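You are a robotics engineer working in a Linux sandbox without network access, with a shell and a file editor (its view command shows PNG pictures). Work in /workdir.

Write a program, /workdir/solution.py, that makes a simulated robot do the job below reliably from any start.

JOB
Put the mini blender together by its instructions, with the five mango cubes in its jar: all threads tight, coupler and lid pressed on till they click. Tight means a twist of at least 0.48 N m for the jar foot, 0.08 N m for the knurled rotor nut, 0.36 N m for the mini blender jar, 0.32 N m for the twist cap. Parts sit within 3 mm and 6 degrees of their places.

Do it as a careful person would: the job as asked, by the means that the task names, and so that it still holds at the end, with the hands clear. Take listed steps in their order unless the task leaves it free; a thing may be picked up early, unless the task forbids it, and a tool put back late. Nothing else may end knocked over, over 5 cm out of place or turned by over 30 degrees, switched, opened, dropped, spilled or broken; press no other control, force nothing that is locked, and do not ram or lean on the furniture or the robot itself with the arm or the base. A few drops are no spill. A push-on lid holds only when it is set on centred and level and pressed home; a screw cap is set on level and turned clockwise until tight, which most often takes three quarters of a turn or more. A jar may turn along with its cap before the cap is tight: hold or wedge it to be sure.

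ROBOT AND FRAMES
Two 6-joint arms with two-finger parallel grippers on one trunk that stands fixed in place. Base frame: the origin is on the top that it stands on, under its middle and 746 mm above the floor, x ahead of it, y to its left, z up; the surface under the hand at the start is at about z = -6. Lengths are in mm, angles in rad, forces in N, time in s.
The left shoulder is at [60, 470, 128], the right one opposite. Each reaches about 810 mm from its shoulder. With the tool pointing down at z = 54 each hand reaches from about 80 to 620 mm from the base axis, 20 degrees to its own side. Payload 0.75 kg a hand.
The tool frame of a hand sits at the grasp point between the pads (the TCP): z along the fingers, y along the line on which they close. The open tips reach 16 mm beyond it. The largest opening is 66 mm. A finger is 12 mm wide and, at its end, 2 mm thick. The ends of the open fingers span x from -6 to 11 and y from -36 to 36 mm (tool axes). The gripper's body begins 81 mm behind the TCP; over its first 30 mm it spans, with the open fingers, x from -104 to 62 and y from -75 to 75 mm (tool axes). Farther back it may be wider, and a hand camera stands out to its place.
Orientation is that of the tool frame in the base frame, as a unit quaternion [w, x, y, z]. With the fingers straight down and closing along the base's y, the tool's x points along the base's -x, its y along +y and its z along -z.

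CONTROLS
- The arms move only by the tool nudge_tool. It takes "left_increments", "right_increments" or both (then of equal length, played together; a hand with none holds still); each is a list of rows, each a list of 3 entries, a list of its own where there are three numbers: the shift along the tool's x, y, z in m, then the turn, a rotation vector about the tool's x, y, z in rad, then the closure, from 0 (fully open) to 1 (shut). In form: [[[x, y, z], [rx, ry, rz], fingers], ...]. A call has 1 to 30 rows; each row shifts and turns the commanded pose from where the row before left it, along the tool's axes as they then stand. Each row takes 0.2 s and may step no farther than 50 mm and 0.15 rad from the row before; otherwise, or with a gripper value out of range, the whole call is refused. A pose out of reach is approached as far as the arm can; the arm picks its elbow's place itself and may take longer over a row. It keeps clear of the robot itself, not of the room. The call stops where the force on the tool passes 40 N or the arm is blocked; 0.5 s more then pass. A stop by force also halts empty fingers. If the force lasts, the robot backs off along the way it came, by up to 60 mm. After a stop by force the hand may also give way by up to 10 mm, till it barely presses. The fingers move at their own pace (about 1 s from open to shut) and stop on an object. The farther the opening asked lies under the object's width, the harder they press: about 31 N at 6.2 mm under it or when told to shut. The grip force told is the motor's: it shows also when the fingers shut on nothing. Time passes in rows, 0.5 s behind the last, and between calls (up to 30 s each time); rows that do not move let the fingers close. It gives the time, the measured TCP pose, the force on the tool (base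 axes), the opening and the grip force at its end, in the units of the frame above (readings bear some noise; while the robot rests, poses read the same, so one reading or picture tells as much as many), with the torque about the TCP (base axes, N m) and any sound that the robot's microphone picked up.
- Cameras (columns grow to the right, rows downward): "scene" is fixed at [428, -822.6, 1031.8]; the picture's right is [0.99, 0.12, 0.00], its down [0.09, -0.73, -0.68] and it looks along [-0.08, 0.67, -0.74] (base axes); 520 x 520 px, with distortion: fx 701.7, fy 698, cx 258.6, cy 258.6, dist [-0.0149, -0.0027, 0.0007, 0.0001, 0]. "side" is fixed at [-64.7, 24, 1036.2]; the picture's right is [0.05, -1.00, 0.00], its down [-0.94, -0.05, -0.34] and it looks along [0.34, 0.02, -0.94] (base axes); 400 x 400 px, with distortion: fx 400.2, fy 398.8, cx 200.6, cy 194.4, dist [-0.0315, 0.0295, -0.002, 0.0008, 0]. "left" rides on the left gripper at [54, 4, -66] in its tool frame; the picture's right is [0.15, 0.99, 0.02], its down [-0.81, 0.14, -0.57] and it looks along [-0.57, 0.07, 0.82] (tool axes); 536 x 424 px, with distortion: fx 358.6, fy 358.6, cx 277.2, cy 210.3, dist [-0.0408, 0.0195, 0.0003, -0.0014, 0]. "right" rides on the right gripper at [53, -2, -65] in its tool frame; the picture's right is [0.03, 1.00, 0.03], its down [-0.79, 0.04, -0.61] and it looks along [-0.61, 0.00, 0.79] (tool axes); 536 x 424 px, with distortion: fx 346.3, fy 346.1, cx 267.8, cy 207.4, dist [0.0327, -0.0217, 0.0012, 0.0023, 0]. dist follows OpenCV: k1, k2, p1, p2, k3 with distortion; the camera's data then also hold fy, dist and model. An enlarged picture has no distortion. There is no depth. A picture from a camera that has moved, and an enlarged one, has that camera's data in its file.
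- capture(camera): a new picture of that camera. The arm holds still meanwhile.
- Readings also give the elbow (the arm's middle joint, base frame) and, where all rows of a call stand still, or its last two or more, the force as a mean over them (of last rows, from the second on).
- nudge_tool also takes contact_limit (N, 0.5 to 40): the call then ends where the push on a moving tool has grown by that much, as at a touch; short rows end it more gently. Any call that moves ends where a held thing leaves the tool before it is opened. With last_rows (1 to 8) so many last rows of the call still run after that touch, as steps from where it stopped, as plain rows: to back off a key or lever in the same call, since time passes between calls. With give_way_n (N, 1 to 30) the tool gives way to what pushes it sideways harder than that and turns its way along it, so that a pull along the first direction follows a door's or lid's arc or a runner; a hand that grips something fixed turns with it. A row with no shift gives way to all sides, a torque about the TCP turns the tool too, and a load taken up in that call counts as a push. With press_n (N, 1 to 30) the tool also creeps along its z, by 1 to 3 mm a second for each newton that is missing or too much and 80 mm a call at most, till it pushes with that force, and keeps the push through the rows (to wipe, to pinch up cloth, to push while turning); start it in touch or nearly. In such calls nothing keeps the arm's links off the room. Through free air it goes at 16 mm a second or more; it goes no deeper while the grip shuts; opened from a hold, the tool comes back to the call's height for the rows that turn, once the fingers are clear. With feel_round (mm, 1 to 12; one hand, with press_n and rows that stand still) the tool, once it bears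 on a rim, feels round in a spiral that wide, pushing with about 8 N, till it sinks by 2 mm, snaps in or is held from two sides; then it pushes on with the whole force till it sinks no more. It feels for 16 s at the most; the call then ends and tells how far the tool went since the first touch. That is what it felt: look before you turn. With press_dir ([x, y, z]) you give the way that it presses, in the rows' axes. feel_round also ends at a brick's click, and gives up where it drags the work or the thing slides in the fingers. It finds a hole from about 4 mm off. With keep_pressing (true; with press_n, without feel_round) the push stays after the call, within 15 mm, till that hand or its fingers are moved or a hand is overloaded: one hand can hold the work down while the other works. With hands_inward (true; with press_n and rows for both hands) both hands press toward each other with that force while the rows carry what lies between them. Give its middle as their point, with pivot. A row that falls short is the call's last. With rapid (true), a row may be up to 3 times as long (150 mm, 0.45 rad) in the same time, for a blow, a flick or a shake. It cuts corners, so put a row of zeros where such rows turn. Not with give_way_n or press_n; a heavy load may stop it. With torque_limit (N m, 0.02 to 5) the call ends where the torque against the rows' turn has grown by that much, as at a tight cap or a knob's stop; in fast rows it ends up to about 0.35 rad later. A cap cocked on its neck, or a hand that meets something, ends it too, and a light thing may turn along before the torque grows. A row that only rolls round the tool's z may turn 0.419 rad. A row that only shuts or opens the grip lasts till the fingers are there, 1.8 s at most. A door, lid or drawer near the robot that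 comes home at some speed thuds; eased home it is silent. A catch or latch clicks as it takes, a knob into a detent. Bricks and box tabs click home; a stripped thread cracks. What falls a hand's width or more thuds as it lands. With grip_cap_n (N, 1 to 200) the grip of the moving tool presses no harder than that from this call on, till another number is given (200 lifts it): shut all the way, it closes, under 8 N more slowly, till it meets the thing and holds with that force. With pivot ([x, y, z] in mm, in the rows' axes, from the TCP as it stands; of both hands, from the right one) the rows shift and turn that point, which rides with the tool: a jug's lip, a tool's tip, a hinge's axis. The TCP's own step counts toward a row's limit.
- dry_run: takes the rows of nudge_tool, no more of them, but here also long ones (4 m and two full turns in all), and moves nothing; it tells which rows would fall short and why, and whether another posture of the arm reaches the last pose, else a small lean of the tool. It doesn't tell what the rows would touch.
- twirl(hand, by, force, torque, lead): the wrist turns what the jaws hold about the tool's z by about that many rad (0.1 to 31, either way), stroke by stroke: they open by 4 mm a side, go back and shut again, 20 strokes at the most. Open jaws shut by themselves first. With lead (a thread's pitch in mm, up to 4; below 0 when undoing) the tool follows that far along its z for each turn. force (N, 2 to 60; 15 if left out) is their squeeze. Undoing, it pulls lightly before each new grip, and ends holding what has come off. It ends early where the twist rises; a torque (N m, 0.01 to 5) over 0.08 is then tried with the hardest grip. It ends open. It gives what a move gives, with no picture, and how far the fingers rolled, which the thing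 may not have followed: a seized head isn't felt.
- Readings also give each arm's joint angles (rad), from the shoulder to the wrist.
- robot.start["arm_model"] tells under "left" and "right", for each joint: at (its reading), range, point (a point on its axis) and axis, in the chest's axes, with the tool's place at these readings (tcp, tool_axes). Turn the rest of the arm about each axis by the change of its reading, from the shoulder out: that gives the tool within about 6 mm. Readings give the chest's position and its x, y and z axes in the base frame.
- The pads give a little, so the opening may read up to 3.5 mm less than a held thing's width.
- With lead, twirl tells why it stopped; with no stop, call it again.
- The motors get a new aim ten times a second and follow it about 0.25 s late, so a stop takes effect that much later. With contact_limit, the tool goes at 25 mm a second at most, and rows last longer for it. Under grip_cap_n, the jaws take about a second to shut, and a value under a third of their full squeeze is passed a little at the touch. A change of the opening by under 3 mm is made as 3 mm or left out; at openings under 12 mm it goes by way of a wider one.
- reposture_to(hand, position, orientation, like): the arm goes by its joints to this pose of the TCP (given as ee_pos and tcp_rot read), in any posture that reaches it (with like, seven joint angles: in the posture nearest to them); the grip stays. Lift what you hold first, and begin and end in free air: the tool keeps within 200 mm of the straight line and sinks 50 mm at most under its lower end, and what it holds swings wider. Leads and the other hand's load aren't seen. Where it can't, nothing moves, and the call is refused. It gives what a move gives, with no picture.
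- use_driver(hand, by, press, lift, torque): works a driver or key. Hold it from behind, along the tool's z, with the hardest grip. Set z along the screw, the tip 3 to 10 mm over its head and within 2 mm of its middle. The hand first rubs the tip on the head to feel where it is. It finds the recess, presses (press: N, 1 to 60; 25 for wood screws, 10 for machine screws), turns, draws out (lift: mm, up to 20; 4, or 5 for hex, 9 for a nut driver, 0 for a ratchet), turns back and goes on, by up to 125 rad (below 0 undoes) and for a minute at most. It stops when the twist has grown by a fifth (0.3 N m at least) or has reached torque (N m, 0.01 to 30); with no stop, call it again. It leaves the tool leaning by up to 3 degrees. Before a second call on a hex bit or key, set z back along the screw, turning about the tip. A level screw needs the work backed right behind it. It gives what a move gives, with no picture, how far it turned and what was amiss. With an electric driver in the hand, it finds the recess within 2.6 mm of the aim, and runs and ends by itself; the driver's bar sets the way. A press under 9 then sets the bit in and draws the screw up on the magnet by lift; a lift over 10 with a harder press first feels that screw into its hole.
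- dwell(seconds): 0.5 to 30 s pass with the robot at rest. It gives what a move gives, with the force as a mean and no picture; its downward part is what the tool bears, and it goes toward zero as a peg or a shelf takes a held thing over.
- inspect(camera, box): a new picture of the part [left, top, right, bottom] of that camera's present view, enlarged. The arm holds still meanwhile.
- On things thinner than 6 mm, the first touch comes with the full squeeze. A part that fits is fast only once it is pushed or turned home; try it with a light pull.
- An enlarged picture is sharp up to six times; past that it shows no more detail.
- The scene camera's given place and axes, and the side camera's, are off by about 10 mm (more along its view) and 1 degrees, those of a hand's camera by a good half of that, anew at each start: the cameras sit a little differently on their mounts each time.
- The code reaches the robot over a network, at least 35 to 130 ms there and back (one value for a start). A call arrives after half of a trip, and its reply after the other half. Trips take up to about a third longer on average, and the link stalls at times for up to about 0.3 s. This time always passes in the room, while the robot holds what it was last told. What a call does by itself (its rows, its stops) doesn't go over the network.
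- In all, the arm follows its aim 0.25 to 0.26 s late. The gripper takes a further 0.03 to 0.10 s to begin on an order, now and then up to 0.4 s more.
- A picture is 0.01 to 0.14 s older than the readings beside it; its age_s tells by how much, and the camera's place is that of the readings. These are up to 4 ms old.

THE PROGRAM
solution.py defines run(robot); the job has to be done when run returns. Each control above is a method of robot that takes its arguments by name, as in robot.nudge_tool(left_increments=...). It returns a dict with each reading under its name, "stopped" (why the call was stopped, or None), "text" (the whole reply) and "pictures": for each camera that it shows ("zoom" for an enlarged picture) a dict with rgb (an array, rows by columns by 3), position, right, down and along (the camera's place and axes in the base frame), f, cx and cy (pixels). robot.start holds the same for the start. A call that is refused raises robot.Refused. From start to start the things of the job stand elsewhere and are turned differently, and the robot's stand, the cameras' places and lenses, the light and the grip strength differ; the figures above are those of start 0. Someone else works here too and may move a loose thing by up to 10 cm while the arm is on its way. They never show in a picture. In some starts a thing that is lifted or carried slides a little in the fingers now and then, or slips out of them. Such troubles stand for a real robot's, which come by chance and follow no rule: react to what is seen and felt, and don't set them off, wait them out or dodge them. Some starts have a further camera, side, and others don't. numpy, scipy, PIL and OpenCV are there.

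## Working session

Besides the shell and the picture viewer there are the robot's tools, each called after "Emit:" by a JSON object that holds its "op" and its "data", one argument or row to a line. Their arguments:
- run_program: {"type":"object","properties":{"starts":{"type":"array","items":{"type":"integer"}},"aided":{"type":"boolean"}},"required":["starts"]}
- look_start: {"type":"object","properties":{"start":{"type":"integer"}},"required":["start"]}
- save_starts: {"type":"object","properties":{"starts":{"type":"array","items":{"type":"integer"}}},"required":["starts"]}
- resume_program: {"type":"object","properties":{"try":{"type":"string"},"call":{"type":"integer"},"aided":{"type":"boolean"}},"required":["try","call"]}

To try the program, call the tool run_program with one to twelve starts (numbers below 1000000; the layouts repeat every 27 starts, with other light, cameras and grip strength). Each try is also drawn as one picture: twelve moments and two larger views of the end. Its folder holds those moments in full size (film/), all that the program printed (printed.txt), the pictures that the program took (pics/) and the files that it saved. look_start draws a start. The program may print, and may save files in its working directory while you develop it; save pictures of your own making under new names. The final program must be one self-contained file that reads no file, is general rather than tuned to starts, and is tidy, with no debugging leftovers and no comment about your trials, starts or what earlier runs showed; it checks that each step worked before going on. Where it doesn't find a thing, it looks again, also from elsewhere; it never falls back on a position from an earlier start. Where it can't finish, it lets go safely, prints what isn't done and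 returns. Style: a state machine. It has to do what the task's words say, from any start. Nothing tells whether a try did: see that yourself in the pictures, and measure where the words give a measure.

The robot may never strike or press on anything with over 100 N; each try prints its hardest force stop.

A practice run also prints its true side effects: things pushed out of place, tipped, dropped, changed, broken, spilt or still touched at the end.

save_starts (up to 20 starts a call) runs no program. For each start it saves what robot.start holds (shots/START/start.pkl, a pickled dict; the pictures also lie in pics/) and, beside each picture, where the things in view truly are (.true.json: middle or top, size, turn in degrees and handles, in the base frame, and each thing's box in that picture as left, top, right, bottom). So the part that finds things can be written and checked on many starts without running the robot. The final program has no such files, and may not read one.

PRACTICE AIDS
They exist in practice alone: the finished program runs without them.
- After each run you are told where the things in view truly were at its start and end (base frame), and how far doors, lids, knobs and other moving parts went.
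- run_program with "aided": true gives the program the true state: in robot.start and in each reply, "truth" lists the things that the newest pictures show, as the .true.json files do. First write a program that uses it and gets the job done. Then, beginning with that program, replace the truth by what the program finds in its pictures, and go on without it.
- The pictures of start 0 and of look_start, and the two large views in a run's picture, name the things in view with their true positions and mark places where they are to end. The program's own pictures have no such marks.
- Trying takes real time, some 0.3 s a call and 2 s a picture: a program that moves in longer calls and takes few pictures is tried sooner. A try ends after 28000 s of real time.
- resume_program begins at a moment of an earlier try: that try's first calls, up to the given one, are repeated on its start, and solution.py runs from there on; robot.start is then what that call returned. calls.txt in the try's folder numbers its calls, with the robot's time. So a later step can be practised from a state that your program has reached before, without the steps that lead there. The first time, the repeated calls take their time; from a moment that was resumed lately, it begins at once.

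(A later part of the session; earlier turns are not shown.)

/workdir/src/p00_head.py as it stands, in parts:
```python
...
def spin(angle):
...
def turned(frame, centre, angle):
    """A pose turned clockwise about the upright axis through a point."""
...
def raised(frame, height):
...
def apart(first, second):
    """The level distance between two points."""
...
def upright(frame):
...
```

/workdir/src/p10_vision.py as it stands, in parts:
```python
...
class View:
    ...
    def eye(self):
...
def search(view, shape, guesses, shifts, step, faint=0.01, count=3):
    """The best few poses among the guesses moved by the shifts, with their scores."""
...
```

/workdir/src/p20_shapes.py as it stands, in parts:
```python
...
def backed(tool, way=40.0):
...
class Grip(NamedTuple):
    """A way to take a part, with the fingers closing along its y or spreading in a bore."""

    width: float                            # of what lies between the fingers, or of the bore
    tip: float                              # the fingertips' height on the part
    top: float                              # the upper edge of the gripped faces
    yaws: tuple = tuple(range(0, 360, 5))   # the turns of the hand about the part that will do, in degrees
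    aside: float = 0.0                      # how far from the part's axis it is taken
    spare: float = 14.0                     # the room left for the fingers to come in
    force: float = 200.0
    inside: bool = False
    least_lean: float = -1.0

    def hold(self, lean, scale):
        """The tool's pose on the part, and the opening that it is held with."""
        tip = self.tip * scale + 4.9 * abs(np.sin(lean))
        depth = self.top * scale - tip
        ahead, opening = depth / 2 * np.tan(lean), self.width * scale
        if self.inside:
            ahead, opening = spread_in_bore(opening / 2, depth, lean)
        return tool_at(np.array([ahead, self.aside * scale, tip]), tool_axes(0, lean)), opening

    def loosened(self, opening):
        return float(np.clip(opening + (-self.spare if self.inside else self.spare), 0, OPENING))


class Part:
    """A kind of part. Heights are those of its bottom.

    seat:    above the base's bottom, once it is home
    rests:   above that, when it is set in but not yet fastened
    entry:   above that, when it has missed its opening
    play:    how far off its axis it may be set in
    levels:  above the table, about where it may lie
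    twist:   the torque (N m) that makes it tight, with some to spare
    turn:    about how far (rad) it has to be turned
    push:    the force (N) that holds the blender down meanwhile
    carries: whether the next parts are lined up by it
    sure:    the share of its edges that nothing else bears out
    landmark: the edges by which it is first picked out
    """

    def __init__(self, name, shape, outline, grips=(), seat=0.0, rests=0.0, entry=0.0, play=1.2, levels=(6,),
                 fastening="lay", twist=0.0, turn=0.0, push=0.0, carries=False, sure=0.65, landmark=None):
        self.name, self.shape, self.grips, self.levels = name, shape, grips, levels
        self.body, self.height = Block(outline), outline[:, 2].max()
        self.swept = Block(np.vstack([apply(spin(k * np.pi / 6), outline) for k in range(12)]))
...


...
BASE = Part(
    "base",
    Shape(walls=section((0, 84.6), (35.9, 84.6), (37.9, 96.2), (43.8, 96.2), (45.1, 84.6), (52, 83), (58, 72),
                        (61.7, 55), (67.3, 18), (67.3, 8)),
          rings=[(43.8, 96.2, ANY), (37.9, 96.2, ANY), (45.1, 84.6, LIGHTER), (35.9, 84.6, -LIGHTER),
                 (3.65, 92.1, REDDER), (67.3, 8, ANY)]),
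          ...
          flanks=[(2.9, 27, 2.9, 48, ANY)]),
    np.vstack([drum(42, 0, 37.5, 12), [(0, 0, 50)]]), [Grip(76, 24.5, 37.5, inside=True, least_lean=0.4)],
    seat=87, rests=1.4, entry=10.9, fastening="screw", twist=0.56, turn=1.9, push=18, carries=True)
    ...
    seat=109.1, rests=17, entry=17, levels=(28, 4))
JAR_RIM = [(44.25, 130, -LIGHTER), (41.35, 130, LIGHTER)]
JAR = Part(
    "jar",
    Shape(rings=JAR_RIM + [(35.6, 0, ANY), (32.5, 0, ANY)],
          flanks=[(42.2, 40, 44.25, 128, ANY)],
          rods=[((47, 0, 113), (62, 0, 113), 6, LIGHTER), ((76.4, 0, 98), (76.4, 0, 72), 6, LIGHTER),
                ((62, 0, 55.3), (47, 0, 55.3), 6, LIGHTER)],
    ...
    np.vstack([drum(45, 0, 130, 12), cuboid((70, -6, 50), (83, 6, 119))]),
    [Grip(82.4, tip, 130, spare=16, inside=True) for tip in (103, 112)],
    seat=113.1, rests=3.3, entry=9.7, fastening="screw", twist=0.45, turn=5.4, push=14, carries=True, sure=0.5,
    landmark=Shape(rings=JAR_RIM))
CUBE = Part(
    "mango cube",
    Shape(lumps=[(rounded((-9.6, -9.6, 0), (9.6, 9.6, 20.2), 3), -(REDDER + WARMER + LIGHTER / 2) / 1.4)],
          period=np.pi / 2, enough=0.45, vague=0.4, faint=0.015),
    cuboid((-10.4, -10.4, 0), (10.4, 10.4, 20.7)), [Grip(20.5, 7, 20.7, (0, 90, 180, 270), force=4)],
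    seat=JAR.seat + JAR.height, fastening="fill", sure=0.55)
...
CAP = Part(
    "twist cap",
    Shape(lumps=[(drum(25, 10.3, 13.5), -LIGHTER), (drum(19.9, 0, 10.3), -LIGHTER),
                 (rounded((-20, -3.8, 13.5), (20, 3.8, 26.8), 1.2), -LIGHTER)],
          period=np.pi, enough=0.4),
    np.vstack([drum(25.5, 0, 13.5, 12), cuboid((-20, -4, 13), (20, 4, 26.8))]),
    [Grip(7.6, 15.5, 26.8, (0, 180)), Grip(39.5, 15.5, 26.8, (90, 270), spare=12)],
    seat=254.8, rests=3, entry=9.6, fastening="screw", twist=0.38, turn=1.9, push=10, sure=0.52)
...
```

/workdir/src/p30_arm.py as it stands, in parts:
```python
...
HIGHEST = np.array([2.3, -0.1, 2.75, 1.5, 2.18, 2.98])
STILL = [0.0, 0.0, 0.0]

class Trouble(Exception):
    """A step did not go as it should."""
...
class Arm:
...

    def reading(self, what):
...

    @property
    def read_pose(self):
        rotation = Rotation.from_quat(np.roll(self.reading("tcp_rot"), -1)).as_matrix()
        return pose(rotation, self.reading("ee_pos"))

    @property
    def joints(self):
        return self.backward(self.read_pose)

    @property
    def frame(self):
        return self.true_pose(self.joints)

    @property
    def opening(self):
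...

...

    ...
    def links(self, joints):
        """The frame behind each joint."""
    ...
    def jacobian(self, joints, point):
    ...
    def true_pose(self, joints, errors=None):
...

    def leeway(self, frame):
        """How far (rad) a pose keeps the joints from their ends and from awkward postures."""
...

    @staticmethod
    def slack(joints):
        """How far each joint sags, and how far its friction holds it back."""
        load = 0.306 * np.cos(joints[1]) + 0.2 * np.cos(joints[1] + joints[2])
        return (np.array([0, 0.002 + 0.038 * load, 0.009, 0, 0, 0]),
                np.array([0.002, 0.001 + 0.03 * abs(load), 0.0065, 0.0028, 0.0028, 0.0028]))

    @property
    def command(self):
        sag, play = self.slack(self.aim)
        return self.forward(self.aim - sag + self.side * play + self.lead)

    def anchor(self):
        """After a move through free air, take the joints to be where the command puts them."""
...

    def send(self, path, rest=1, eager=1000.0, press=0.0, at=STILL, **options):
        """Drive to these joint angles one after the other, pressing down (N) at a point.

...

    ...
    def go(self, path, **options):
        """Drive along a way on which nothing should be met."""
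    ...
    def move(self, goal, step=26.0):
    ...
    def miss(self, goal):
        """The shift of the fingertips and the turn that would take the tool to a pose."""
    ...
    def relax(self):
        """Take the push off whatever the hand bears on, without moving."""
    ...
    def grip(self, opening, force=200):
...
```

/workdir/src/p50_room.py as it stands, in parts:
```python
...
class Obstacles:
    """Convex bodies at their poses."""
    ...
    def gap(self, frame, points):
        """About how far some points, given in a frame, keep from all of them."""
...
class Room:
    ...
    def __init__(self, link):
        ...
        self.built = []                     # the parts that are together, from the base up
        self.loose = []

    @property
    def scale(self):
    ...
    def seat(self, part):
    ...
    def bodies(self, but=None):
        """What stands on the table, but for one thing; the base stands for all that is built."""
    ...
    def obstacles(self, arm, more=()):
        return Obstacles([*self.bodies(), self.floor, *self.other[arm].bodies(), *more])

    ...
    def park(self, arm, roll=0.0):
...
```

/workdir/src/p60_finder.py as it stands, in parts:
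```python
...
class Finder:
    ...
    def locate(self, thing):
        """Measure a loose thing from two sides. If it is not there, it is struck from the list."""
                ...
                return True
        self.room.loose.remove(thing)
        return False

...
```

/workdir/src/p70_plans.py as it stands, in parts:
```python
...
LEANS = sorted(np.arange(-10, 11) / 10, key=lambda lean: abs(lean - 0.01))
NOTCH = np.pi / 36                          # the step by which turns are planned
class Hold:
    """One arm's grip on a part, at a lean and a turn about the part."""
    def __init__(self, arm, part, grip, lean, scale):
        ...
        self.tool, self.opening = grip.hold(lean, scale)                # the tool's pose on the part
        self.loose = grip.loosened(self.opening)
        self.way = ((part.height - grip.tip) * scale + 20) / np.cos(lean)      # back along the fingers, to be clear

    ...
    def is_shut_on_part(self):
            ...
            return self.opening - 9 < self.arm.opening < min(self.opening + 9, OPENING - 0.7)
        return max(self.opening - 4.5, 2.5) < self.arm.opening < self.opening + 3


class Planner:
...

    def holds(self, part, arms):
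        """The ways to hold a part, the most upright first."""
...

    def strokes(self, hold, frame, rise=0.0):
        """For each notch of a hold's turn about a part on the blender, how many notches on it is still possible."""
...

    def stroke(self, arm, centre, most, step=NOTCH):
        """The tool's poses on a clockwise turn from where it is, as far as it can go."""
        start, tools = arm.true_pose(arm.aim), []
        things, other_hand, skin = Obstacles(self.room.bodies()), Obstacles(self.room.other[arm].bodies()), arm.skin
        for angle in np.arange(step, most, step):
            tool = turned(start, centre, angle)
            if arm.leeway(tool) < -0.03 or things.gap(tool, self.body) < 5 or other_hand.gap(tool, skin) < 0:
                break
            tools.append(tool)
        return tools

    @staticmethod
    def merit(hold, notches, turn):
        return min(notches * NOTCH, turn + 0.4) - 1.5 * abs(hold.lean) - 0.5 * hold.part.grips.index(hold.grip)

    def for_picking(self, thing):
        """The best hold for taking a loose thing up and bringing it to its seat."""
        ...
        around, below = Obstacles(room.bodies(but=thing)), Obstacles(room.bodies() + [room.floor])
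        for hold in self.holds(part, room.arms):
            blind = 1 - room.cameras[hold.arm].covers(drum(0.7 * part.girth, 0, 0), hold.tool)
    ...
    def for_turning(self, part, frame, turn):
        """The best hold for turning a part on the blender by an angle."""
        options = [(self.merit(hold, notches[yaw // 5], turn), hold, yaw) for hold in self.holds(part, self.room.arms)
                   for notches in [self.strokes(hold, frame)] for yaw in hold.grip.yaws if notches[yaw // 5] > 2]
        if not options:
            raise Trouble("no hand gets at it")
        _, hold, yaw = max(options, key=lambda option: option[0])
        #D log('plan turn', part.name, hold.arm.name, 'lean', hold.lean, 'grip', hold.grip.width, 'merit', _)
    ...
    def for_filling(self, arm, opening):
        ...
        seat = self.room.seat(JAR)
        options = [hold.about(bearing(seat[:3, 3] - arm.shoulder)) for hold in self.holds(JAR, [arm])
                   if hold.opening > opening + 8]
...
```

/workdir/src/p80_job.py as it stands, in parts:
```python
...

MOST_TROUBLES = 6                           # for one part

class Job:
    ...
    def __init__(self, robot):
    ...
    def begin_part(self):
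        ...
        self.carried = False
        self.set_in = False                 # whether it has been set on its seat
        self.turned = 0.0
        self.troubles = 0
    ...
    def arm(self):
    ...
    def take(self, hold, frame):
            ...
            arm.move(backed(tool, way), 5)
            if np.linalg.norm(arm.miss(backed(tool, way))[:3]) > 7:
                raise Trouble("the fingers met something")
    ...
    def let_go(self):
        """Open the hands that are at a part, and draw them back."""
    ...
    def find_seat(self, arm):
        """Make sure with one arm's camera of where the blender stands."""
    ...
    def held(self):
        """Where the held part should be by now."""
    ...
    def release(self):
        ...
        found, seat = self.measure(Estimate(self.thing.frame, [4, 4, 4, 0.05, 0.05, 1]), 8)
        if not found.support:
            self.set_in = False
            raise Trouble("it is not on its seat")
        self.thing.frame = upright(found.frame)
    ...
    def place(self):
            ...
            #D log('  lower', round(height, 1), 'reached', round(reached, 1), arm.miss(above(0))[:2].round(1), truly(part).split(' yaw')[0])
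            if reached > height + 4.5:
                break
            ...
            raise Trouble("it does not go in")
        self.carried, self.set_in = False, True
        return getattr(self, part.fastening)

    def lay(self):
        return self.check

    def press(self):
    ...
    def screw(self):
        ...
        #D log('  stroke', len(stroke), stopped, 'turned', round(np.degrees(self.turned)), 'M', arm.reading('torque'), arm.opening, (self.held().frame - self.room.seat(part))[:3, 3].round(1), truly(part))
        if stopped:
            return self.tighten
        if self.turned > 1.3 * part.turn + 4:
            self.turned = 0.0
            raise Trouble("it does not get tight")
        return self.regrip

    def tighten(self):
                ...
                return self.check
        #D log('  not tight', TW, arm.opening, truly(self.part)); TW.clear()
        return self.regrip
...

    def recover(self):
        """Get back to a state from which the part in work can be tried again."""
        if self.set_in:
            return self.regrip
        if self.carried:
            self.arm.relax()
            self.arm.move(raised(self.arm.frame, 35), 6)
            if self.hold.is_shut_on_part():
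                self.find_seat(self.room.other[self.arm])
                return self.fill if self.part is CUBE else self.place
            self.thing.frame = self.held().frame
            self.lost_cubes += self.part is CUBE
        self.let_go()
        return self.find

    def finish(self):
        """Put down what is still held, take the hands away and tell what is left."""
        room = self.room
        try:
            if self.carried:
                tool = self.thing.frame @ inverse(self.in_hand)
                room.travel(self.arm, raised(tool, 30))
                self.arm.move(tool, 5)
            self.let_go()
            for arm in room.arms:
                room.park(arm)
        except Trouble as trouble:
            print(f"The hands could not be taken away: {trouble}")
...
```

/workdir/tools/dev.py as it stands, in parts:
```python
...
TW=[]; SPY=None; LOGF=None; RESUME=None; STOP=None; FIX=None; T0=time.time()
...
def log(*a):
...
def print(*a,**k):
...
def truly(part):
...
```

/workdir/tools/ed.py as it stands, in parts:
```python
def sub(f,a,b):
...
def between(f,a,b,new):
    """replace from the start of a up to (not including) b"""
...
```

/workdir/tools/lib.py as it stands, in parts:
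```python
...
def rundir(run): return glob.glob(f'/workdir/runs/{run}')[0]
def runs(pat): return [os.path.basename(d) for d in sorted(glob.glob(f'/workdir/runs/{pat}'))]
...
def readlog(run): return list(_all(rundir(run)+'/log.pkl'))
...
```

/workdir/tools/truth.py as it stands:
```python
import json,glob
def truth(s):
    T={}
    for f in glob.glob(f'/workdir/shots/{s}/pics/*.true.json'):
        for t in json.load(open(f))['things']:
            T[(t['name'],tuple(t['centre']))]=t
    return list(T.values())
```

```bash
cd /workdir && sed -E 's/ +/ /g' runs/050_start0/dev.txt | cut -d' ' -f2- | awk 'NR%1==0' | paste - - | cut -c1-200
```

```text
dwell [ 0 -1 1 1 -2 0] [-0.26 -1.11 0.94 -0.07 0.11 -0.02]	dwell [ 0 -1 1 1 -2 0] [-0.24 -1.26 0.84 -0.08 0.08 -0.03]
dwell [ 0 -1 1 1 -2 0] [-0.19 -1.55 0.75 -0.04 0.07 0.01]	dwell [ 0 -1 1 1 -2 0] [-0.33 -1.41 0.8 -0.04 0.11 -0.01]
dwell [ 0 -1 1 1 -2 0] [-0.12 -1.63 0.66 -0.09 0.06 -0.02]	dwell [ 0 -1 1 1 -2 0] [-0.27 -1.44 0.76 -0.05 0.05 0.02]
dwell [ 0 -1 1 1 -2 0] [-0.31 -1.39 0.75 -0.06 0.07 -0.06]	dwell [ 0 -1 1 1 -2 0] [-0. -1.77 0.64 -0.05 0.08 -0.03]
zero [ 0 -1 1 1 -2 0] [ 0.17 -1.77 0.64 -0.09 0.1 -0.03]	zero [ 0 -1 1 1 -2 0] [ 0.29 -1.55 0.71 -0.1 0.1 0. ]
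zero [ 0 -1 1 1 -2 0] [-0.77 -1.1 1.01 -0.09 0.1 -0.01]	zero [ 0 -1 1 1 -2 0] [ 0.01 -1.56 0.65 -0.08 0.08 -0.02]
zero [ 0 -1 1 1 -2 0] [-0.09 -1.45 0.74 -0.1 0.1 -0.02]	zero [ 0 -1 1 1 -2 0] [-0.09 -1.35 0.8 -0.11 0.09 -0.01]
zero [ 0 -1 1 1 -2 0] [ 0.15 -1.06 0.87 -0.08 0.08 -0.04]	zero [ 0 -1 1 1 -2 0] [-0.25 -1.54 0.75 -0.05 0.11 0.01]
zero [ 0 -1 1 1 -2 0] [ 0.06 -1.68 0.63 -0.06 0.1 -0.04]	zero [ 0 -1 1 1 -2 0] [-0.38 -1.55 0.7 -0.05 0.06 -0.01]
zero [ 0 -1 1 1 -2 0] [ 0.06 -1.54 0.72 -0.07 0.08 -0.02]	zero [ 0 -1 1 1 -2 0] [ 0.06 -1.07 0.92 -0.08 0.08 -0.01]
tiny [ 0 -1 1 1 -2 0] [-0.16 -1.41 0.73 -0.09 0.07 -0.01]	tiny [ 0 -1 1 1 -2 0] [-0.19 -1.48 0.68 -0.05 0.08 -0.02]
tiny [ 0 -1 1 1 -2 0] [-0.28 -1.32 0.8 -0.1 0.1 -0.01]	tiny [ 0 -1 1 1 -2 0] [-0.09 -1.74 0.57 -0.08 0.04 -0.01]
tiny [ 0 -1 1 1 -2 0] [-0.26 -1.33 0.77 -0.08 0.09 -0.02]	tiny [ 0 -1 1 1 -2 0] [-0.51 -1.36 0.76 -0.09 0.06 0.02]
tiny [ 0 -1 1 1 -2 0] [-0.44 -1.42 0.73 -0.08 0.08 -0.01]	tiny [ 0 -1 1 1 -2 0] [ 0.65 -1.61 0.66 -0.1 0.08 -0.03]
tiny [ 0 -1 1 1 -2 0] [-0.4 -1.24 0.79 -0.05 0.07 -0.05]	tiny [ 0 -1 1 1 -2 0] [ 0.14 -1.32 0.84 -0.04 0.08 -0.04]
tiny [ 0 -1 1 1 -2 0] [ 0.21 -1.66 0.7 -0.08 0.07 -0.02]	tiny [ 0 -1 1 1 -2 0] [-0.05 -1.67 0.68 -0.07 0.06 0.02]
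back [ 0 0 0 1 -1 0] [-0.43 -1.73 -0.05 -0.05 0.29 0.01]	back [ 0 0 0 1 -1 0] [ 0.29 -1.75 -0.02 -0.09 0.29 -0. ]
back [ 0 0 0 1 -1 0] [-0.02 -1.08 0.2 -0.08 0.31 0. ]	back [ 0 2 -2 0 0 2] [ 0. -0.55 0.1 -0.04 0.3 0.02]
back [ 0 2 -4 0 -2 2] [-0.05 -1.38 0.84 -0.04 -0.28 -0.01]	back [ 1 1 -3 0 -2 3] [-0.11 -0.51 0.75 0.07 -0.24 0.03]
back [ 1 3 -8 0 1 3] [-0.44 -1.09 1.06 0.05 -0.29 0.01]	back [ 1 3 -7 0 1 3] [-0.17 -1.05 -0.03 0.04 0.05 0. ]
back [ 1 3 -7 0 1 3] [-0.01 -0.93 0.02 0.04 0.07 0.01]	back [ 1 3 -7 0 1 3] [ 0.13 -0.95 0.08 0.02 0.06 -0.01]
back [ 1 3 -6 0 0 3] [-0.37 -0.28 0.32 0.02 0.01 0.01]	back [ 1 3 -6 0 0 3] [-0.12 -0.38 0.61 0. -0.08 0.02]
roll [ 0 3 -8 1 1 3] [ 0.12 -1.03 -0.67 -0.06 0.26 0.02]	roll [ 1 4 -8 1 1 4] [-0.06 -0.99 0.15 -0.07 -0.04 0.02]
roll [ 1 3 -7 -1 0 9] [ 0.02 -0.17 -0.7 -0.07 0.2 0.01]	roll [ 1 3 -7 0 0 6] [-0.17 -0.07 -0.69 -0.09 0.25 0.05]
roll [ 1 3 -7 -1 0 9] [ 0.16 -1.12 -0.02 -0.04 -0. -0. ]	roll [ 1 3 -7 -1 0 9] [-0.13 -1.5 -0.08 -0.04 0.02 0. ]
roll [ 1 3 -8 0 0 3] [ 0.45 -0.81 0.2 -0.09 -0.02 0.06]	roll [ 1 2 -5 1 -2 3] [ 0.58 -0.87 0.17 -0.07 -0.05 0. ]
roll [ 1 2 -5 1 -2 5] [-0.12 -0.62 -0.82 -0.05 0.18 -0.01]	roll [ 1 2 -5 0 -2 6] [-0.03 -1.35 0.01 -0.11 0.01 0.06]
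roll [ 1 2 -5 0 -2 9] [-0.22 -0.68 0.36 -0.01 0.01 0.01]	roll [ 1 2 -3 0 -3 6] [ 0.21 -0.17 -0.98 -0.08 0.3 0.02]
step [ 1 2 -3 0 -3 6] [-0.2 -0.63 -0.25 -0.06 -0.01 0.02]	step [ 1 3 -4 0 -3 6] [-0.4 -0.82 -0.33 -0.06 0.01 -0.02]
step [ 1 3 -5 1 -2 5] [ 0.33 -0.07 -0.45 -0.12 0.03 0.04]	step [ 1 3 -5 1 -2 5] [ 0.05 -0.36 -0.63 -0.1 0.05 0.01]
step [ 1 4 -3 0 -2 4] [-0.09 0.16 -1.01 -0.03 0.26 0.04]	step [ 1 4 -3 0 -2 4] [ 0.06 0. -0.56 -0.05 0.2 0.03]
step [ 1 4 -3 0 -2 4] [-0.15 -0.02 -0.65 -0.06 0.18 0.02]	step [ 1 4 -3 0 -2 4] [-0.11 0.35 -0.47 -0.05 0.25 0.03]
step [ 1 3 4 0 -6 4] [ 0.42 1.7 -0.49 -0.08 0.26 -0.02]	step [ 1 3 4 0 -6 4] [ 0.19 0.88 -0.88 -0.04 0.28 -0.01]
step [ 1 3 4 0 -6 4] [ 0.34 0.79 -0.84 -0.06 0.26 0.02]	step [ 1 3 4 0 -6 4] [ 0.23 0.94 -0.85 -0.07 0.31 -0.01]
step [ 1 3 4 0 -6 4] [-0.4 0.85 -0.91 -0.09 0.28 0.03]	step [ 1 2 12 1 -9 5] [-0.02 1.65 -0.66 -0.06 0.29 -0.02]
step [ 1 2 12 1 -9 5] [-0.39 1.94 0.03 -0.08 0.11 0.03]	step [ 1 4 11 1 -7 5] [-0.03 1.7 -0.83 -0.05 0.25 0.02]
step [ 1 4 11 1 -7 5] [ 0.26 1.87 -0.78 -0.06 0.26 0.01]	step [ 1 4 11 1 -7 5] [ 0.25 2.03 -0.79 -0.03 0.28 0.03]
step [ 1 3 15 1 -10 5] [-0.12 1.61 -1. -0.03 0.28 0. ]	step [ 1 3 15 1 -10 5] [ 0.22 1.8 -0.87 -0.05 0.26 0.01]
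step [ 1 3 15 1 -10 5] [ 0.32 2.37 -0.68 -0.07 0.31 -0.01]	step [ 1 3 15 1 -10 5] [ 0.2 2.41 -0.63 -0.02 0.28 0.02]
step [ 1 3 15 1 -10 5] [ 0.09 2.98 -0.28 -0.05 0.28 0.01]	step [ 1 3 15 1 -10 5] [ 0.12 1.53 -1. -0.1 0.31 0.04]
step [ 1 -1 27 1 -17 5] [ 0.02 2.93 -0.39 -0.04 0.23 -0.01]	step [ 1 -1 27 1 -17 5] [-0.29 2.73 -0.14 -0.05 0.21 -0. ]
step [ 1 -3 29 1 -18 5] [ 0.16 2.94 -0.56 -0.03 0.28 0. ]	step [ 1 -3 30 1 -19 5] [-0.07 2.17 -0.62 -0.04 0.25 0. ]
step [ 1 -3 30 1 -18 5] [ 0.09 2.4 -0.74 -0.06 0.26 0.04]	step [ 1 -3 30 1 -18 5] [ 0.1 2.67 -0.66 -0.07 0.27 0.01]
```

```bash
cd /workdir
python3 - <<'E'
exec(open('/workdir/tools/lib.py').read())
for r in runs('049_*'):
    txt=open(rundir(r)+'/dev.txt').read()
    a=int(re.search(r'\[(\d+)\] == jar:pick',txt).group(1))
    print(r,re.findall(r'\[(\d+)\] plan (?:turn )?jar (\w+) lean (\S+)',txt))
    o=[];last={}
    for n,name,k,rep in readlog(r):
        if a<=n<a+175 and name=='nudge_tool':
            h='left' if 'left_increments' in k else 'right'
            if abs(rep[h+'_opening']-last.get(h,0))>.8: o.append(f"{n}{h[0]}:{rep[h+'_opening']}({rep[h+'_grip_force']:.0f})"); last[h]=rep[h+'_opening']
    print('  ',' '.join(o[:22]))
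E
```

```text
049_start0 [('899', 'right', '-0.8'), ('916', 'right', '-0.8'), ('936', 'right', '-0.8'), ('954', 'right', '-0.8'), ('972', 'right', '-0.8'), ('991', 'right', '-0.8')]
   900l:65.7(0) 902r:26.1(0) 908r:60.1(0) 910r:25.4(0) 928r:60.4(0) 930r:26.4(0) 946r:60.4(0) 948r:25.7(0) 964r:60.1(0) 965r:61.1(0) 966r:25.7(0) 983r:60.4(0) 984r:64.4(0) 985r:26.4(0) 1002r:58.7(0) 1003r:65.3(0) 1004r:25.7(0)
049_start11 [('795', 'right', '-0.7')]
   796l:65.8(0) 798r:13.3(0) 804r:25.9(0) 806r:26.7(0) 837r:44.7(0) 838r:54.5(0) 843r:59.2(0) 846r:12.5(0)
049_start34 [('678', 'right', '-0.4'), ('783', 'right', '0.5'), ('801', 'right', '0.3')]
   679l:65.9(0) 682r:32.0(0) 687r:46.8(0) 688r:56.1(0) 760r:57.0(0) 778r:31.7(0) 784r:34.7(0) 791r:49.0(0) 797r:33.8(0) 802r:36.8(0) 813r:53.8(0) 829r:54.6(0)
049_start5 [('566', 'right', '-0.7'), ('587', 'right', '-0.7')]
   567l:65.5(0) 570r:15.4(0) 579r:56.7(0) 580r:61.6(0) 581r:15.7(0) 606r:30.8(0) 608r:33.6(0) 615r:63.0(0) 620r:64.8(0) 624r:15.0(0)
049_start7 [('637', 'right', '-0.5'), ('704', 'right', '0.6'), ('716', 'left', '0.6')]
   638l:66.0(0) 641r:29.1(0) 653r:44.0(0) 654r:49.0(0) 691r:51.1(0) 699r:28.5(0) 705r:31.3(0) 717r:66.0(0) 718l:30.1(0)
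049_start9 [('579', 'right', '-0.6'), ('595', 'right', '-0.6')]
   580l:66.0(0) 582r:23.5(0) 587r:50.0(0) 588r:51.0(0) 589r:23.8(0) 609r:42.9(0) 610r:61.7(0) 627r:23.8(0)
```

```bash
cd /workdir && awk '{n=substr($1,2)+0; if(n>=686 && n<=730) print}' runs/049_start7/dev.txt | sed -E 's/ +/ /g' | cut -c1-260; python3 tools/trace.py 049_start7 704 722 | cut -c1-170; python3 - <<'E'
exec(open('/workdir/tools/lib.py').read())
for n,name,k,rep in readlog('049_start7'):
    if 704<=n<=724:
        print(n,name,[(t['name'][-4:],t['centre'],t['yaw'],t['tilt']) for t in rep.get('truth') or [] if t['name'] in('mini blender base','mini blender jar')])
E
```

```text
[688] measure jar rel [ 0.1 0.4 13. ] tilt [ 0.2 -0. ] | moved [-0.9 0.6 0.2] own [-0.2 0.3 0.2](0.68) [ 0.1 0. -0.6](0.59) other [ 0.9 -1.3 1.5](0.63) [ 0.7 -2.1 1.1](0.64) TRUE [ 0. -0.2 13.1] yaw -51 tilt 0 base yaw 174 tilt 0 [290.0, -7.0]
[689] lower 8.3 reached 11.0 [-0.8 -0.2] TRUE [ 1. 0.8 11.1]
[690] lower 3.3 reached 6.0 [-0.2 0.8] TRUE [ 0. -0.2 5.6]
[691] lower -1.7 reached 3.6 [-0.6 1. ] TRUE [ 0.3 -1. 3.1]
[695] measure jar rel [-0.1 -0.2 2.6] tilt [-0.2 0. ] | moved [-0.6 0.5 -1.2] own [-0. 0.2 0.1](0.78) [ 0. 0.1 -0.8](0.64) other [ 0.8 -0. 2.2](0.65) [ 0.8 -1.9 1.3](0.65) TRUE [ 0.3 -1. 3.1] yaw -52 tilt 0 base yaw 174 tilt 0 [290.0, -7.0]
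[695] == jar:screw sim 1112s real 1175s cpu 149s
[697] stroke 25 None turned 62 M [-0.24 0.27 0.11] 51.5 [ 0.1 -2.6 2.1] TRUE [-0.3 -1.6 2.1] yaw -114 tilt 1 base yaw 174 tilt 1 [290.0, -8.0]
[697] == jar:regrip sim 1123s real 1189s cpu 149s
[704] measure jar rel [-0. 0.3 2. ] tilt [-0.1 0.2] | moved [ 0.3 2.4 -0.3] own [ 0.1 0.2 -0.1](0.81) [-0.1 0.1 -1.2](0.56) other [ 0.2 -0. 2.2](0.69) [ 0.4 -1.1 1.6](0.65) TRUE [-0.3 -0.6 2.1] yaw -114 tilt 0 base yaw 173 tilt 0 [290.0, -7.0]
[704] plan turn jar right lean 0.6 grip 82.4 merit 1.7179938779914945
[704] travel right [301.91 -5.57 260.88] level 0 spare 48 47
[707] take jar at [296.1 0.2 107.5] off [6.4 7.8 1.3] 0.8
[710] !! jar, regrip: the fingers met something
[710] == jar:recover sim 1149s real 1214s cpu 153s
[710] == jar:regrip sim 1149s real 1214s cpu 153s
[716] measure jar rel [-0.6 1.5 2.4] tilt [ 0.4 -0. ] | moved [-2.5 2.6 4.9] own [-0.7 1.1 0.1](0.61) -- other [ 1.3 -0.9 1.5](0.70) [ 1. -0.8 1.2](0.65) TRUE [-0.6 -0.5 2.1] yaw -113 tilt 0 base yaw 173 tilt 0 [290.0, -7.0]
[716] plan turn jar left lean 0.6 grip 82.4 merit 1.7179938779914945
[716] face right [296.35 -1.55 115.41] 320 [0.5 0. ] [ 0.1 0. -0.3 0. ]
[716] travel right [ 154.32 -135.12 227.81] level 0 spare 32 25
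[717] travel left [289.07 -1.01 261.57] level 0 spare 8 29
[719] unseen left jar 0.28
[719] !! jar, regrip: it is not where it was
[719] == jar:recover sim 1170s real 1244s cpu 157s
[719] == jar:regrip sim 1170s real 1244s cpu 157s
[720] unseen left jar 0.27
[721] unseen right jar 0.23
[722] unseen right stack 0.25
[722] measure jar rel [-0.6 1.5 2.4] tilt [ 0. -0.] | moved [0. 0. 0.] own -- -- other -- -- TRUE [-0.6 0.4 2.1] yaw -135 tilt 0 base yaw 151 tilt 0 [304.0, -32.0]
[722] !! jar, regrip: it is not on its seat
[722] == jar:recover sim 1170s real 1248s cpu 159s
[722] == jar:find sim 1170s real 1248s cpu 159s
[722] face right [295.79 -0.08 20.68] 330 [0. 0.] [0.2 0. 0. 0.3]
[722] travel right [ 192.24 -173.65 286.64] level 0 spare 1 9
[724] face right [295.79 -0.08 20.68] 330 [0.22 1.5 ] [0.3 0. 0. 0. ]
[724] travel right [ 331.53 -153.36 195.25] level 320 spare 4 27
[726] face right [295.79 -0.08 20.68] 330 [ 0.39 -2.6 ] [0.5 0. 0.3 0. ]
[726] travel right [235.14 -97.9 225.61] level 400 spare -12 41
[729] face right [ 330. -270. 20.68] 330 [0. 0.] [-0.1 0. 0. 0. ]
[729] travel right [ 259.77 -309.54 241.47] level 0 spare 4 19
base [296.53  -0.71  -8.65]
705 r 30 tip [ -2.   -7.9 278. ] q [ 0.93 -0.93  0.66  0.38  1.68  0.21] F [ -9. -12.  -8.] M [ 0.13 -0.19 -0.15] op 31.3 
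706 r 18 tip [  5.5  -6.6 276.3] q [ 0.87 -0.77  0.42  0.56  1.88 -1.31] F [-9. -9. -6.] M [ 0.06 -0.13 -0.12] op 31.3 
708 r 2 tip [  3.1  -2.4 265.1] q [ 0.87 -0.77  0.47  0.56  1.85 -1.32] F [3. 3. 5.] M [-0.25 -0.03  0.09] op 31.3 
709 r 2 tip [  1.2  -1.3 264.1] q [ 0.88 -0.78  0.48  0.56  1.84 -1.32] F [4. 3. 4.] M [-0.25 -0.05  0.09] op 31.3 
710 r 10 tip [-15.2  17.2 218.1] q [ 0.93 -0.79  0.66  0.54  1.69 -1.36] F [12. 13.  6.] M [-0.1   0.17  0.12] op 31.3 
711 r 4 tip [-15.3  18.2 218.1] q [ 0.93 -0.8   0.67  0.54  1.68 -1.38] F [ 9.  9. 11.] M [-0.12 -0.27 -0.01] op 31.0 
712 r 5 tip [-15.3  18.2 218.1] q [ 0.93 -0.8   0.67  0.54  1.68 -1.38] F [ 8. 10. 10.] M [-0.12 -0.27 -0.02] op 31.0 
713 r 11 tip [  8.1  -0.6 254.6] q [ 0.87 -0.71  0.39  0.57  1.89 -1.3 ] F [-13. -14.  -8.] M [ 0.11 -0.18 -0.14] op 31.3 
717 r 26 tip [-140.8 -130.9  230.4] q [ 1.51 -1.71  1.8  -0.47  1.11  0.85] F [1. 8. 3.] M [-0.18  0.09 -0.1 ] op 66.0 
718 l 30 tip [ -8.1  -0.4 270.7] q [-1.34 -0.79  0.46  0.55  1.79 -1.32] F [-3. 12. -7.] M [-0.18  0.02 -0.12] op 30.1 
704 inspect [('base', [290.0, -7.0, 39.0], 173.0, 0), (' jar', [282.0, -25.0, 172.0], -114.0, 0)]
705 nudge_tool [('base', [290.0, -7.0, 39.0], 173.0, 0), (' jar', [282.0, -25.0, 172.0], -114.0, 0)]
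706 nudge_tool [('base', [290.0, -7.0, 39.0], 173.0, 0), (' jar', [282.0, -25.0, 172.0], -114.0, 0)]
707 inspect [('base', [290.0, -7.0, 39.0], 173.0, 0), (' jar', [282.0, -25.0, 172.0], -114.0, 0)]
708 nudge_tool [('base', [290.0, -7.0, 39.0], 173.0, 0), (' jar', [282.0, -25.0, 172.0], -114.0, 0)]
709 nudge_tool [('base', [290.0, -7.0, 39.0], 173.0, 0), (' jar', [282.0, -25.0, 172.0], -114.0, 0)]
710 nudge_tool [('base', [290.0, -7.0, 39.0], 173.0, 0), (' jar', [282.0, -25.0, 172.0], -114.0, 0)]
711 nudge_tool [('base', [290.0, -7.0, 39.0], 173.0, 0), (' jar', [283.0, -25.0, 172.0], -113.0, 0)]
712 nudge_tool [('base', [290.0, -7.0, 39.0], 173.0, 0), (' jar', [283.0, -25.0, 172.0], -113.0, 0)]
713 nudge_tool [('base', [290.0, -7.0, 39.0], 173.0, 0), (' jar', [282.0, -25.0, 172.0], -113.0, 0)]
714 inspect [('base', [290.0, -7.0, 39.0], 173.0, 0), (' jar', [282.0, -25.0, 172.0], -113.0, 0)]
715 inspect [('base', [290.0, -7.0, 39.0], 173.0, 0), (' jar', [282.0, -25.0, 172.0], -113.0, 0)]
716 inspect [('base', [290.0, -7.0, 39.0], 173.0, 0), (' jar', [282.0, -25.0, 172.0], -113.0, 0)]
717 nudge_tool [('base', [304.0, -32.0, 39.0], 151.0, 0), (' jar', [290.0, -45.0, 172.0], -135.0, 0)]
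718 nudge_tool [('base', [304.0, -32.0, 39.0], 151.0, 0), (' jar', [290.0, -45.0, 172.0], -135.0, 0)]
719 inspect [('base', [304.0, -32.0, 39.0], 151.0, 0), (' jar', [290.0, -45.0, 172.0], -135.0, 0)]
720 inspect [('base', [304.0, -32.0, 39.0], 151.0, 0), (' jar', [290.0, -45.0, 172.0], -135.0, 0)]
721 inspect [('base', [304.0, -32.0, 39.0], 151.0, 0), (' jar', [290.0, -45.0, 172.0], -135.0, 0)]
722 inspect [('base', [304.0, -32.0, 39.0], 151.0, 0), (' jar', [290.0, -45.0, 172.0], -135.0, 0)]
723 nudge_tool [('base', [304.0, -32.0, 39.0], 151.0, 0), (' jar', [290.0, -45.0, 172.0], -135.0, 0)]
724 capture [('base', [304.0, -32.0, 39.0], 151.0, 0), (' jar', [290.0, -45.0, 172.0], -135.0, 0)]
```

```bash
cd /workdir && cat tools/ed.py && cat tools/plan.py && python3 - <<'E'
exec(open('/workdir/tools/ed.py').read())
between('p30','    def anchor(self):','    def send(self','''    @property
    def strain(self):
        """The way in which each motor is felt to pull against its joint's friction, from -1 to 1."""
        joints = self.joints
        rates, load = self.jacobian(joints, self.links(joints)[4][:3, 3]), self.overhang(joints)
        torques = np.r_[self.reading("wrist_force") @ rates[:3, :3] / 1000, self.reading("torque") @ rates[3:, 3:]]
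        return np.clip(([0, 1.7 * load, 0.1, 0, 0, 0] - torques) / [0.2, 0.6 + 3.4 * load, 1, 0.08, 0.23, 0.03], -1, 1)

    def anchor(self):
        """After a move through free air, take the joints to be where the command puts them."""
        reckoned = np.clip(self.side + (self.aim - self.joints) / self.slack(self.aim)[1], -1.3, 1.3)
        self.aim, self.side = self.joints, reckoned + TRUST_IN_STRAIN * (self.strain - reckoned)

''')
sub('p30','''    @staticmethod
    def slack(joints):
        """How far each joint sags, and how far its friction holds it back."""
        load = 0.306 * np.cos(joints[1]) + 0.2 * np.cos(joints[1] + joints[2])
        return (np.array([0, 0.002 + 0.038 * load, 0.009, 0, 0, 0]),
                np.array([0.002, 0.001 + 0.03 * abs(load), 0.0065, 0.0028, 0.0028, 0.0028]))
''','''    @staticmethod
    def overhang(joints):
        """The lever (m) with which the arm weighs on its shoulder."""
        return abs(0.306 * np.cos(joints[1]) + 0.2 * np.cos(joints[1] + joints[2]))

    def slack(self, joints):
        """How far each joint sags, and how far its friction holds it back."""
        load = self.overhang(joints)
        return (np.array([0, 0.002 + 0.038 * load, 0.009, 0, 0, 0]),
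                np.array([0.002, 0.001 + 0.032 * load, 0.0065, 0.0028, 0.0028, 0.0028]))
''')
sub('p30','''STILL = [''','''TRUST_IN_STRAIN = np.array([0, 0.5, 0.4, 0.3, 0.3, 0])
STILL = [''')
E
grep -n "def between" -A8 tools/ed.py; grep -n "def send" -B3 src/p30_arm.py
```

```text
def sub(f,a,b):
    f=f if '/' in f else __import__('glob').glob(f'/workdir/src/{f}*.py')[0]
    s=open(f).read(); assert s.count(a)==1,(f,a,s.count(a)); open(f,'w').write(s.replace(a,b))
def between(f,a,b,new):
    """replace from the start of a up to (not including) b"""
    f=f if '/' in f else __import__('glob').glob(f'/workdir/src/{f}*.py')[0]
    s=open(f).read(); assert s.count(a)==1,(f,a,s.count(a)); i=s.index(a); j=s.index(b,i+1) if b else len(s); open(f,'w').write(s[:i]+new+s[j:])
# offline planner check on saved starts
exec(open('/workdir/tools/lib.py').read())
def room_of(s):
    start=pickle.load(open(f'/workdir/shots/{s}/start.pkl','rb'))
    room=Room(Link(types.SimpleNamespace(start=start))); T=truth(s); T=T if isinstance(T,list) else [x for v in T.values() for x in (v if isinstance(v,list) else [v])]
    inv={v:k for k,v in TRUE.items()}
    things=[Thing(inv[t['name']],true_frame(t)) for t in T if t['name'] in inv]
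    b=[t for t in things if t.part is BASE][0]; b.frame=shift(*b.place)
    room.base=b; room.built=[BASE]; room.table=b.place[2]; room.loose=[t for t in things if t is not b]
    room.survey.values[0]=SC[s%27]; room.floor=TRAYS,shift(z=room.table); room.fixtures.append((LEAFLET,b.frame))
    return room
if __name__=='__main__':
  for s in eval(sys.argv[1]):
    room=room_of(s); P=Planner(room); out=[]
    for part in STEPS:
        th=[t for t in room.loose if t.part is part]
        if not th: out.append(part.name[:3]+' ?'); continue
        try:
            h=P.for_picking(th[0]); part is CUBE or P.for_placing(h); room.loose.remove(th[0])
            txt=f'{part.name.split()[-1][:4]} {h.arm.name[0]}{h.lean:.1f}'+'*'*part.grips.index(h.grip)
            if part.turn:
                txt+=f'/{P.strokes(h,room.seat(part),part.entry+4).max()*5}'
                g=P.for_turning(part,room.seat(part),part.turn); txt+=f'>{g.arm.name[0]}{g.lean:.1f}/{P.strokes(g,room.seat(part))[0]*5}'
            if part is CAP:
                for hh,F in ((h,room.seat(part)@P.for_placing(h)),(g,room.seat(part))):
                    hh.arm.aim=hh.arm.joints_for(F@hh.tool); room.other[hh.arm].bodies=lambda:[(TRAYS,np.eye(4))]
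                    tools=P.stroke(hh.arm,F[:3,3],part.turn); st=P.for_steadying(LID,hh,tools)
                    room.other[hh.arm].bodies=lambda:[(b,room.seat(LID)@st.tool) for b in fingers(53)+HAND_BODY]
                    hh.arm.jaws=0; room.arms[0].link.readings[hh.arm.name+'_opening']=hh.opening
                    txt+=f' [{st.lean:.1f} {len(P.stroke(hh.arm,F[:3,3],part.turn))*5}]'
            if part is CUBE:
                g=P.for_filling(h.arm,h.opening+6); txt+=f'>{g.lean:.1f}'+'*'*JAR.grips.index(g.grip)
            if part not in (COUPLER,ROTOR,RING): out.append(txt.replace('cube ','').replace('0.','.'))
        except Trouble as t: out.append(f'!!{part.name}:{t}')
        if part is not CUBE: room.built.append(part)
    print(s,' '.join(out),flush=True)
4:def between(f,a,b,new):
5-    """replace from the start of a up to (not including) b"""
6-    f=f if '/' in f else __import__('glob').glob(f'/workdir/src/{f}*.py')[0]
7-    s=open(f).read(); assert s.count(a)==1,(f,a,s.count(a)); i=s.index(a); j=s.index(b,i+1) if b else len(s); open(f,'w').write(s[:i]+new+s[j:])
147-        reckoned = np.clip(self.side + (self.aim - self.joints) / self.slack(self.aim)[1], -1.3, 1.3)
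148-        self.aim, self.side = self.joints, reckoned + TRUST_IN_STRAIN * (self.strain - reckoned)
149-
150:    def send(self, path, rest=1, eager=1000.0, press=0.0, at=STILL, **options):
```

```bash
cd /workdir && python3 - <<'E'
exec(open('/workdir/tools/ed.py').read())
# grips
sub('p20','''    least_lean: float = -1.0
''','''    leans: tuple = (-1.0, 1.0)              # the least and the most that the hand may lean
    drawback: float = 0.0                   # against the part's other grips
''')
sub('p20','''    seat:    above the base's bottom, once it is home
''','''    grips:   those that it is carried with
    turning: those that it is turned with, if others
    seat:    above the base's bottom, once it is home
''')
sub('p20','''    def __init__(self, name, shape, outline, grips=(), seat=0.0, rests=0.0, entry=0.0, play=1.2, levels=(6,),
                 fastening="lay", twist=0.0, turn=0.0, push=0.0, carries=False, sure=0.65, landmark=None):
        self.name, self.shape, self.grips, self.levels = name, shape, grips, levels
''','''    def __init__(self, name, shape, outline, grips=(), turning=(), seat=0.0, rests=0.0, entry=0.0, play=1.2,
                 levels=(6,), fastening="lay", twist=0.0, turn=0.0, push=0.0, carries=False, sure=0.65, landmark=None):
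        self.name, self.shape, self.levels = name, shape, levels
        self.grips, self.turning = grips, turning or grips
''')
sub('p20','inside=True, least_lean=0.4)','inside=True, leans=(0.4, 1))')
sub('p20','''    [Grip(82.4, tip, 130, spare=16, inside=True) for tip in (103, 112)],
''','''    [Grip(3, 114, 130, tuple(side * np.arange(-40, 221, 5)), aside=side * 42.7, spare=18) for side in (1, -1)],
    [grip._replace(leans=(-0.3, 0.6)) for grip in MOUTH],
''')
sub('p20','''JAR_RIM = [''','''MOUTH = [Grip(82.4, 103, 130, spare=16, inside=True), Grip(82.4, 112, 130, spare=16, inside=True, drawback=0.5)]
JAR_RIM = [''')
sub('p20','(90, 270), spare=12)]','(90, 270), spare=12, drawback=0.5)]')
# planner
sub('p70','''        return max(self.opening - 4.5, 2.5) < self.arm.opening < self.opening + 3''','''        return max(self.opening - 4.5, self.opening / 3) < self.arm.opening < self.opening + 3''')
between('p70','    def holds(self','    def strokes','''    def holds(self, part, grips, arms):
        """The ways to hold a part, the most upright first."""
        holds = [Hold(arm, part, grip, lean, self.room.scale) for lean in LEANS for grip in grips for arm in arms
                 if grip.leans[0] <= lean <= grip.leans[1]]
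        return [hold for hold in holds if hold.loose > 12]

''')
between('p70','    def stroke(self','    def for_picking','''    def stroke(self, arm, centre, most, step=NOTCH):
        """The tool's poses on a clockwise turn from where it is, as far as it can go."""
        start, tools = arm.true_pose(arm.aim), []
        things, other_hand, skin = Obstacles(self.room.bodies()), Obstacles(self.room.other[arm].bodies()), arm.skin
        for angle in np.arange(step, most, step):
            tool = turned(start, centre, angle)
            if arm.leeway(tool) < -0.03 or things.gap(tool, self.body) < 5 or other_hand.gap(tool, skin) < -3:
                break
            tools.append(tool)
        return tools

    @staticmethod
    def merit(hold, notches, turn):
        return min(notches * NOTCH, turn * hold.turns + 0.4) - 1.5 * abs(hold.lean) - hold.grip.drawback

''')
sub('p70','''        self.loose = grip.loosened(self.opening)
''','''        self.loose, self.turns = grip.loosened(self.opening), grip in part.turning
''')
sub('p70','for hold in self.holds(part, room.arms):','for hold in self.holds(part, part.grips, room.arms):')
between('p70','        options = [(self.merit(hold, notches[yaw','        if not options:\n            raise Trouble("no hand gets at it")\n        _, hold','''        itself, options = Obstacles([(part.body, np.eye(4))]), []
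        for hold in self.holds(part, part.turning, self.room.arms):
            notches = self.strokes(hold, frame)
            options += [(self.merit(hold, notches[yaw // 5], turn), hold, yaw) for yaw in hold.grip.yaws
                        if notches[yaw // 5] > 2 and itself.gap(spin(np.radians(yaw)) @ hold.tool, self.body) > 3]
''')
sub('p70','for hold in self.holds(JAR, [arm])','for hold in self.holds(JAR, MOUTH, [arm])')
# room
sub('p50','''        self.loose = []
''','''        self.loose = []
        self.set_in = None                  # a thing that is on its seat, but not yet done
''')
sub('p50','''        return Obstacles([*self.bodies(), self.floor, *self.other[arm].bodies(), *more])''','''        unfinished = [(self.set_in.part.body, self.set_in.frame)] if self.set_in else []
        return Obstacles([*self.bodies(), *unfinished, self.floor, *self.other[arm].bodies(), *more])''')
# job
sub('p80','MOST_TROUBLES = 6 ','MOST_TROUBLES = 8 ')
sub('p80','''        self.set_in = False                 # whether it has been set on its seat
''','''        self.room.set_in = None
''')
sub('p80','''            if np.linalg.norm(arm.miss(backed(tool, way))[:3]) > 7:''','''            if arm.miss(backed(tool, way))[:3] @ tool[:3, 2] > 8:''')
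sub('p80','''        if not found.support:
            self.set_in = False
            raise Trouble("it is not on its seat")''','''        if not found.support:
            raise Trouble("it is not seen on its seat")''')
sub('p80','if reached > height + 4.5:','if reached > height + 7:')
sub('p80','''        self.carried, self.set_in = False, True
        return getattr(self, part.fastening)
''','''        self.carried, room.set_in, self.thing.frame = False, self.thing, upright(self.held().frame)
        return getattr(self, part.fastening) if self.hold.turns else self.regrip
''')
sub('p80','        if part is CAP:\n','        if part is CAP and len(self.engaged) == 1:\n')
sub('p80','''        if stopped:
            return self.tighten
        if self.turned > 1.3 * part.turn + 4:
            self.turned = 0.0
            raise Trouble("it does not get tight")
        return self.regrip
''','''        if self.turned > 1.3 * part.turn + 4:
            self.turned = 0.0
            raise Trouble("it does not get tight")
        return self.tighten if stopped else self.regrip
''')
sub('p80','''                return self.check
        #D log('  not tight\'''','''                return self.check
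            if len(twists) > 5 and max(twists[-6:]) < -self.part.twist / 2:
                #D log('  loose', TW, arm.opening, truly(self.part)); TW.clear()
                return self.screw
        #D log('  not tight\'''')
between('p80','    def recover(self):','    def finish(self):','''    def recover(self):
        """Get back to a state from which the part in work can be tried again."""
        if self.carried:
            self.arm.relax()
            self.thing.frame = self.held().frame
            self.arm.move(raised(self.arm.frame, 35), 6)
            if self.hold.is_shut_on_part():
                self.find_seat(self.room.other[self.arm])
                return self.fill if self.part is CUBE else self.place
            self.lost_cubes += self.part is CUBE
        self.let_go()
        on_blender = self.thing and apart(self.thing.place, self.room.base.place) < BASE.girth
        return self.review if on_blender and self.part is not CUBE else self.find

    def review(self):
        """See whether the part, which no hand holds, is on its seat."""
        room, part = self.room, self.part
        room.set_in = self.thing
        room.park(self.arm)
        self.find_seat(room.other[self.arm])
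        self.thing.frame = raised(room.seat(part), part.rests / 2 if part.rests < part.entry else 0)
        if self.finder.locate(self.thing):
            return self.check if part.fastening == "lay" else self.regrip
        room.set_in = None
        return self.find

''')
sub('p60','''        self.room.loose.remove(thing)
        return False''','''        self.room.loose = [other for other in self.room.loose if other is not thing]
        return False''')
E
grep -n "thing.frame" src/p80_job.py
```

```text
140:            self.thing.frame = upright(self.held().frame)
143:                self.thing.frame[2, 3] = self.room.seat(self.part)[2, 3]
145:        found, seat = self.measure(Estimate(self.thing.frame, [4, 4, 4, 0.05, 0.05, 1]), 8)
148:        self.thing.frame = upright(found.frame)
205:        self.in_hand = self.take(self.hold, self.thing.frame)
239:        self.carried, room.set_in, self.thing.frame = False, self.thing, upright(self.held().frame)
292:        self.hold = self.planner.for_turning(self.part, self.thing.frame, max(self.part.turn - self.turned, 1.2))
296:        self.in_hand = self.take(self.hold, self.thing.frame)
333:            self.thing.frame = self.held().frame
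349:        self.thing.frame = raised(room.seat(part), part.rests / 2 if part.rests < part.entry else 0)
360:                tool = self.thing.frame @ inverse(self.in_hand)
```

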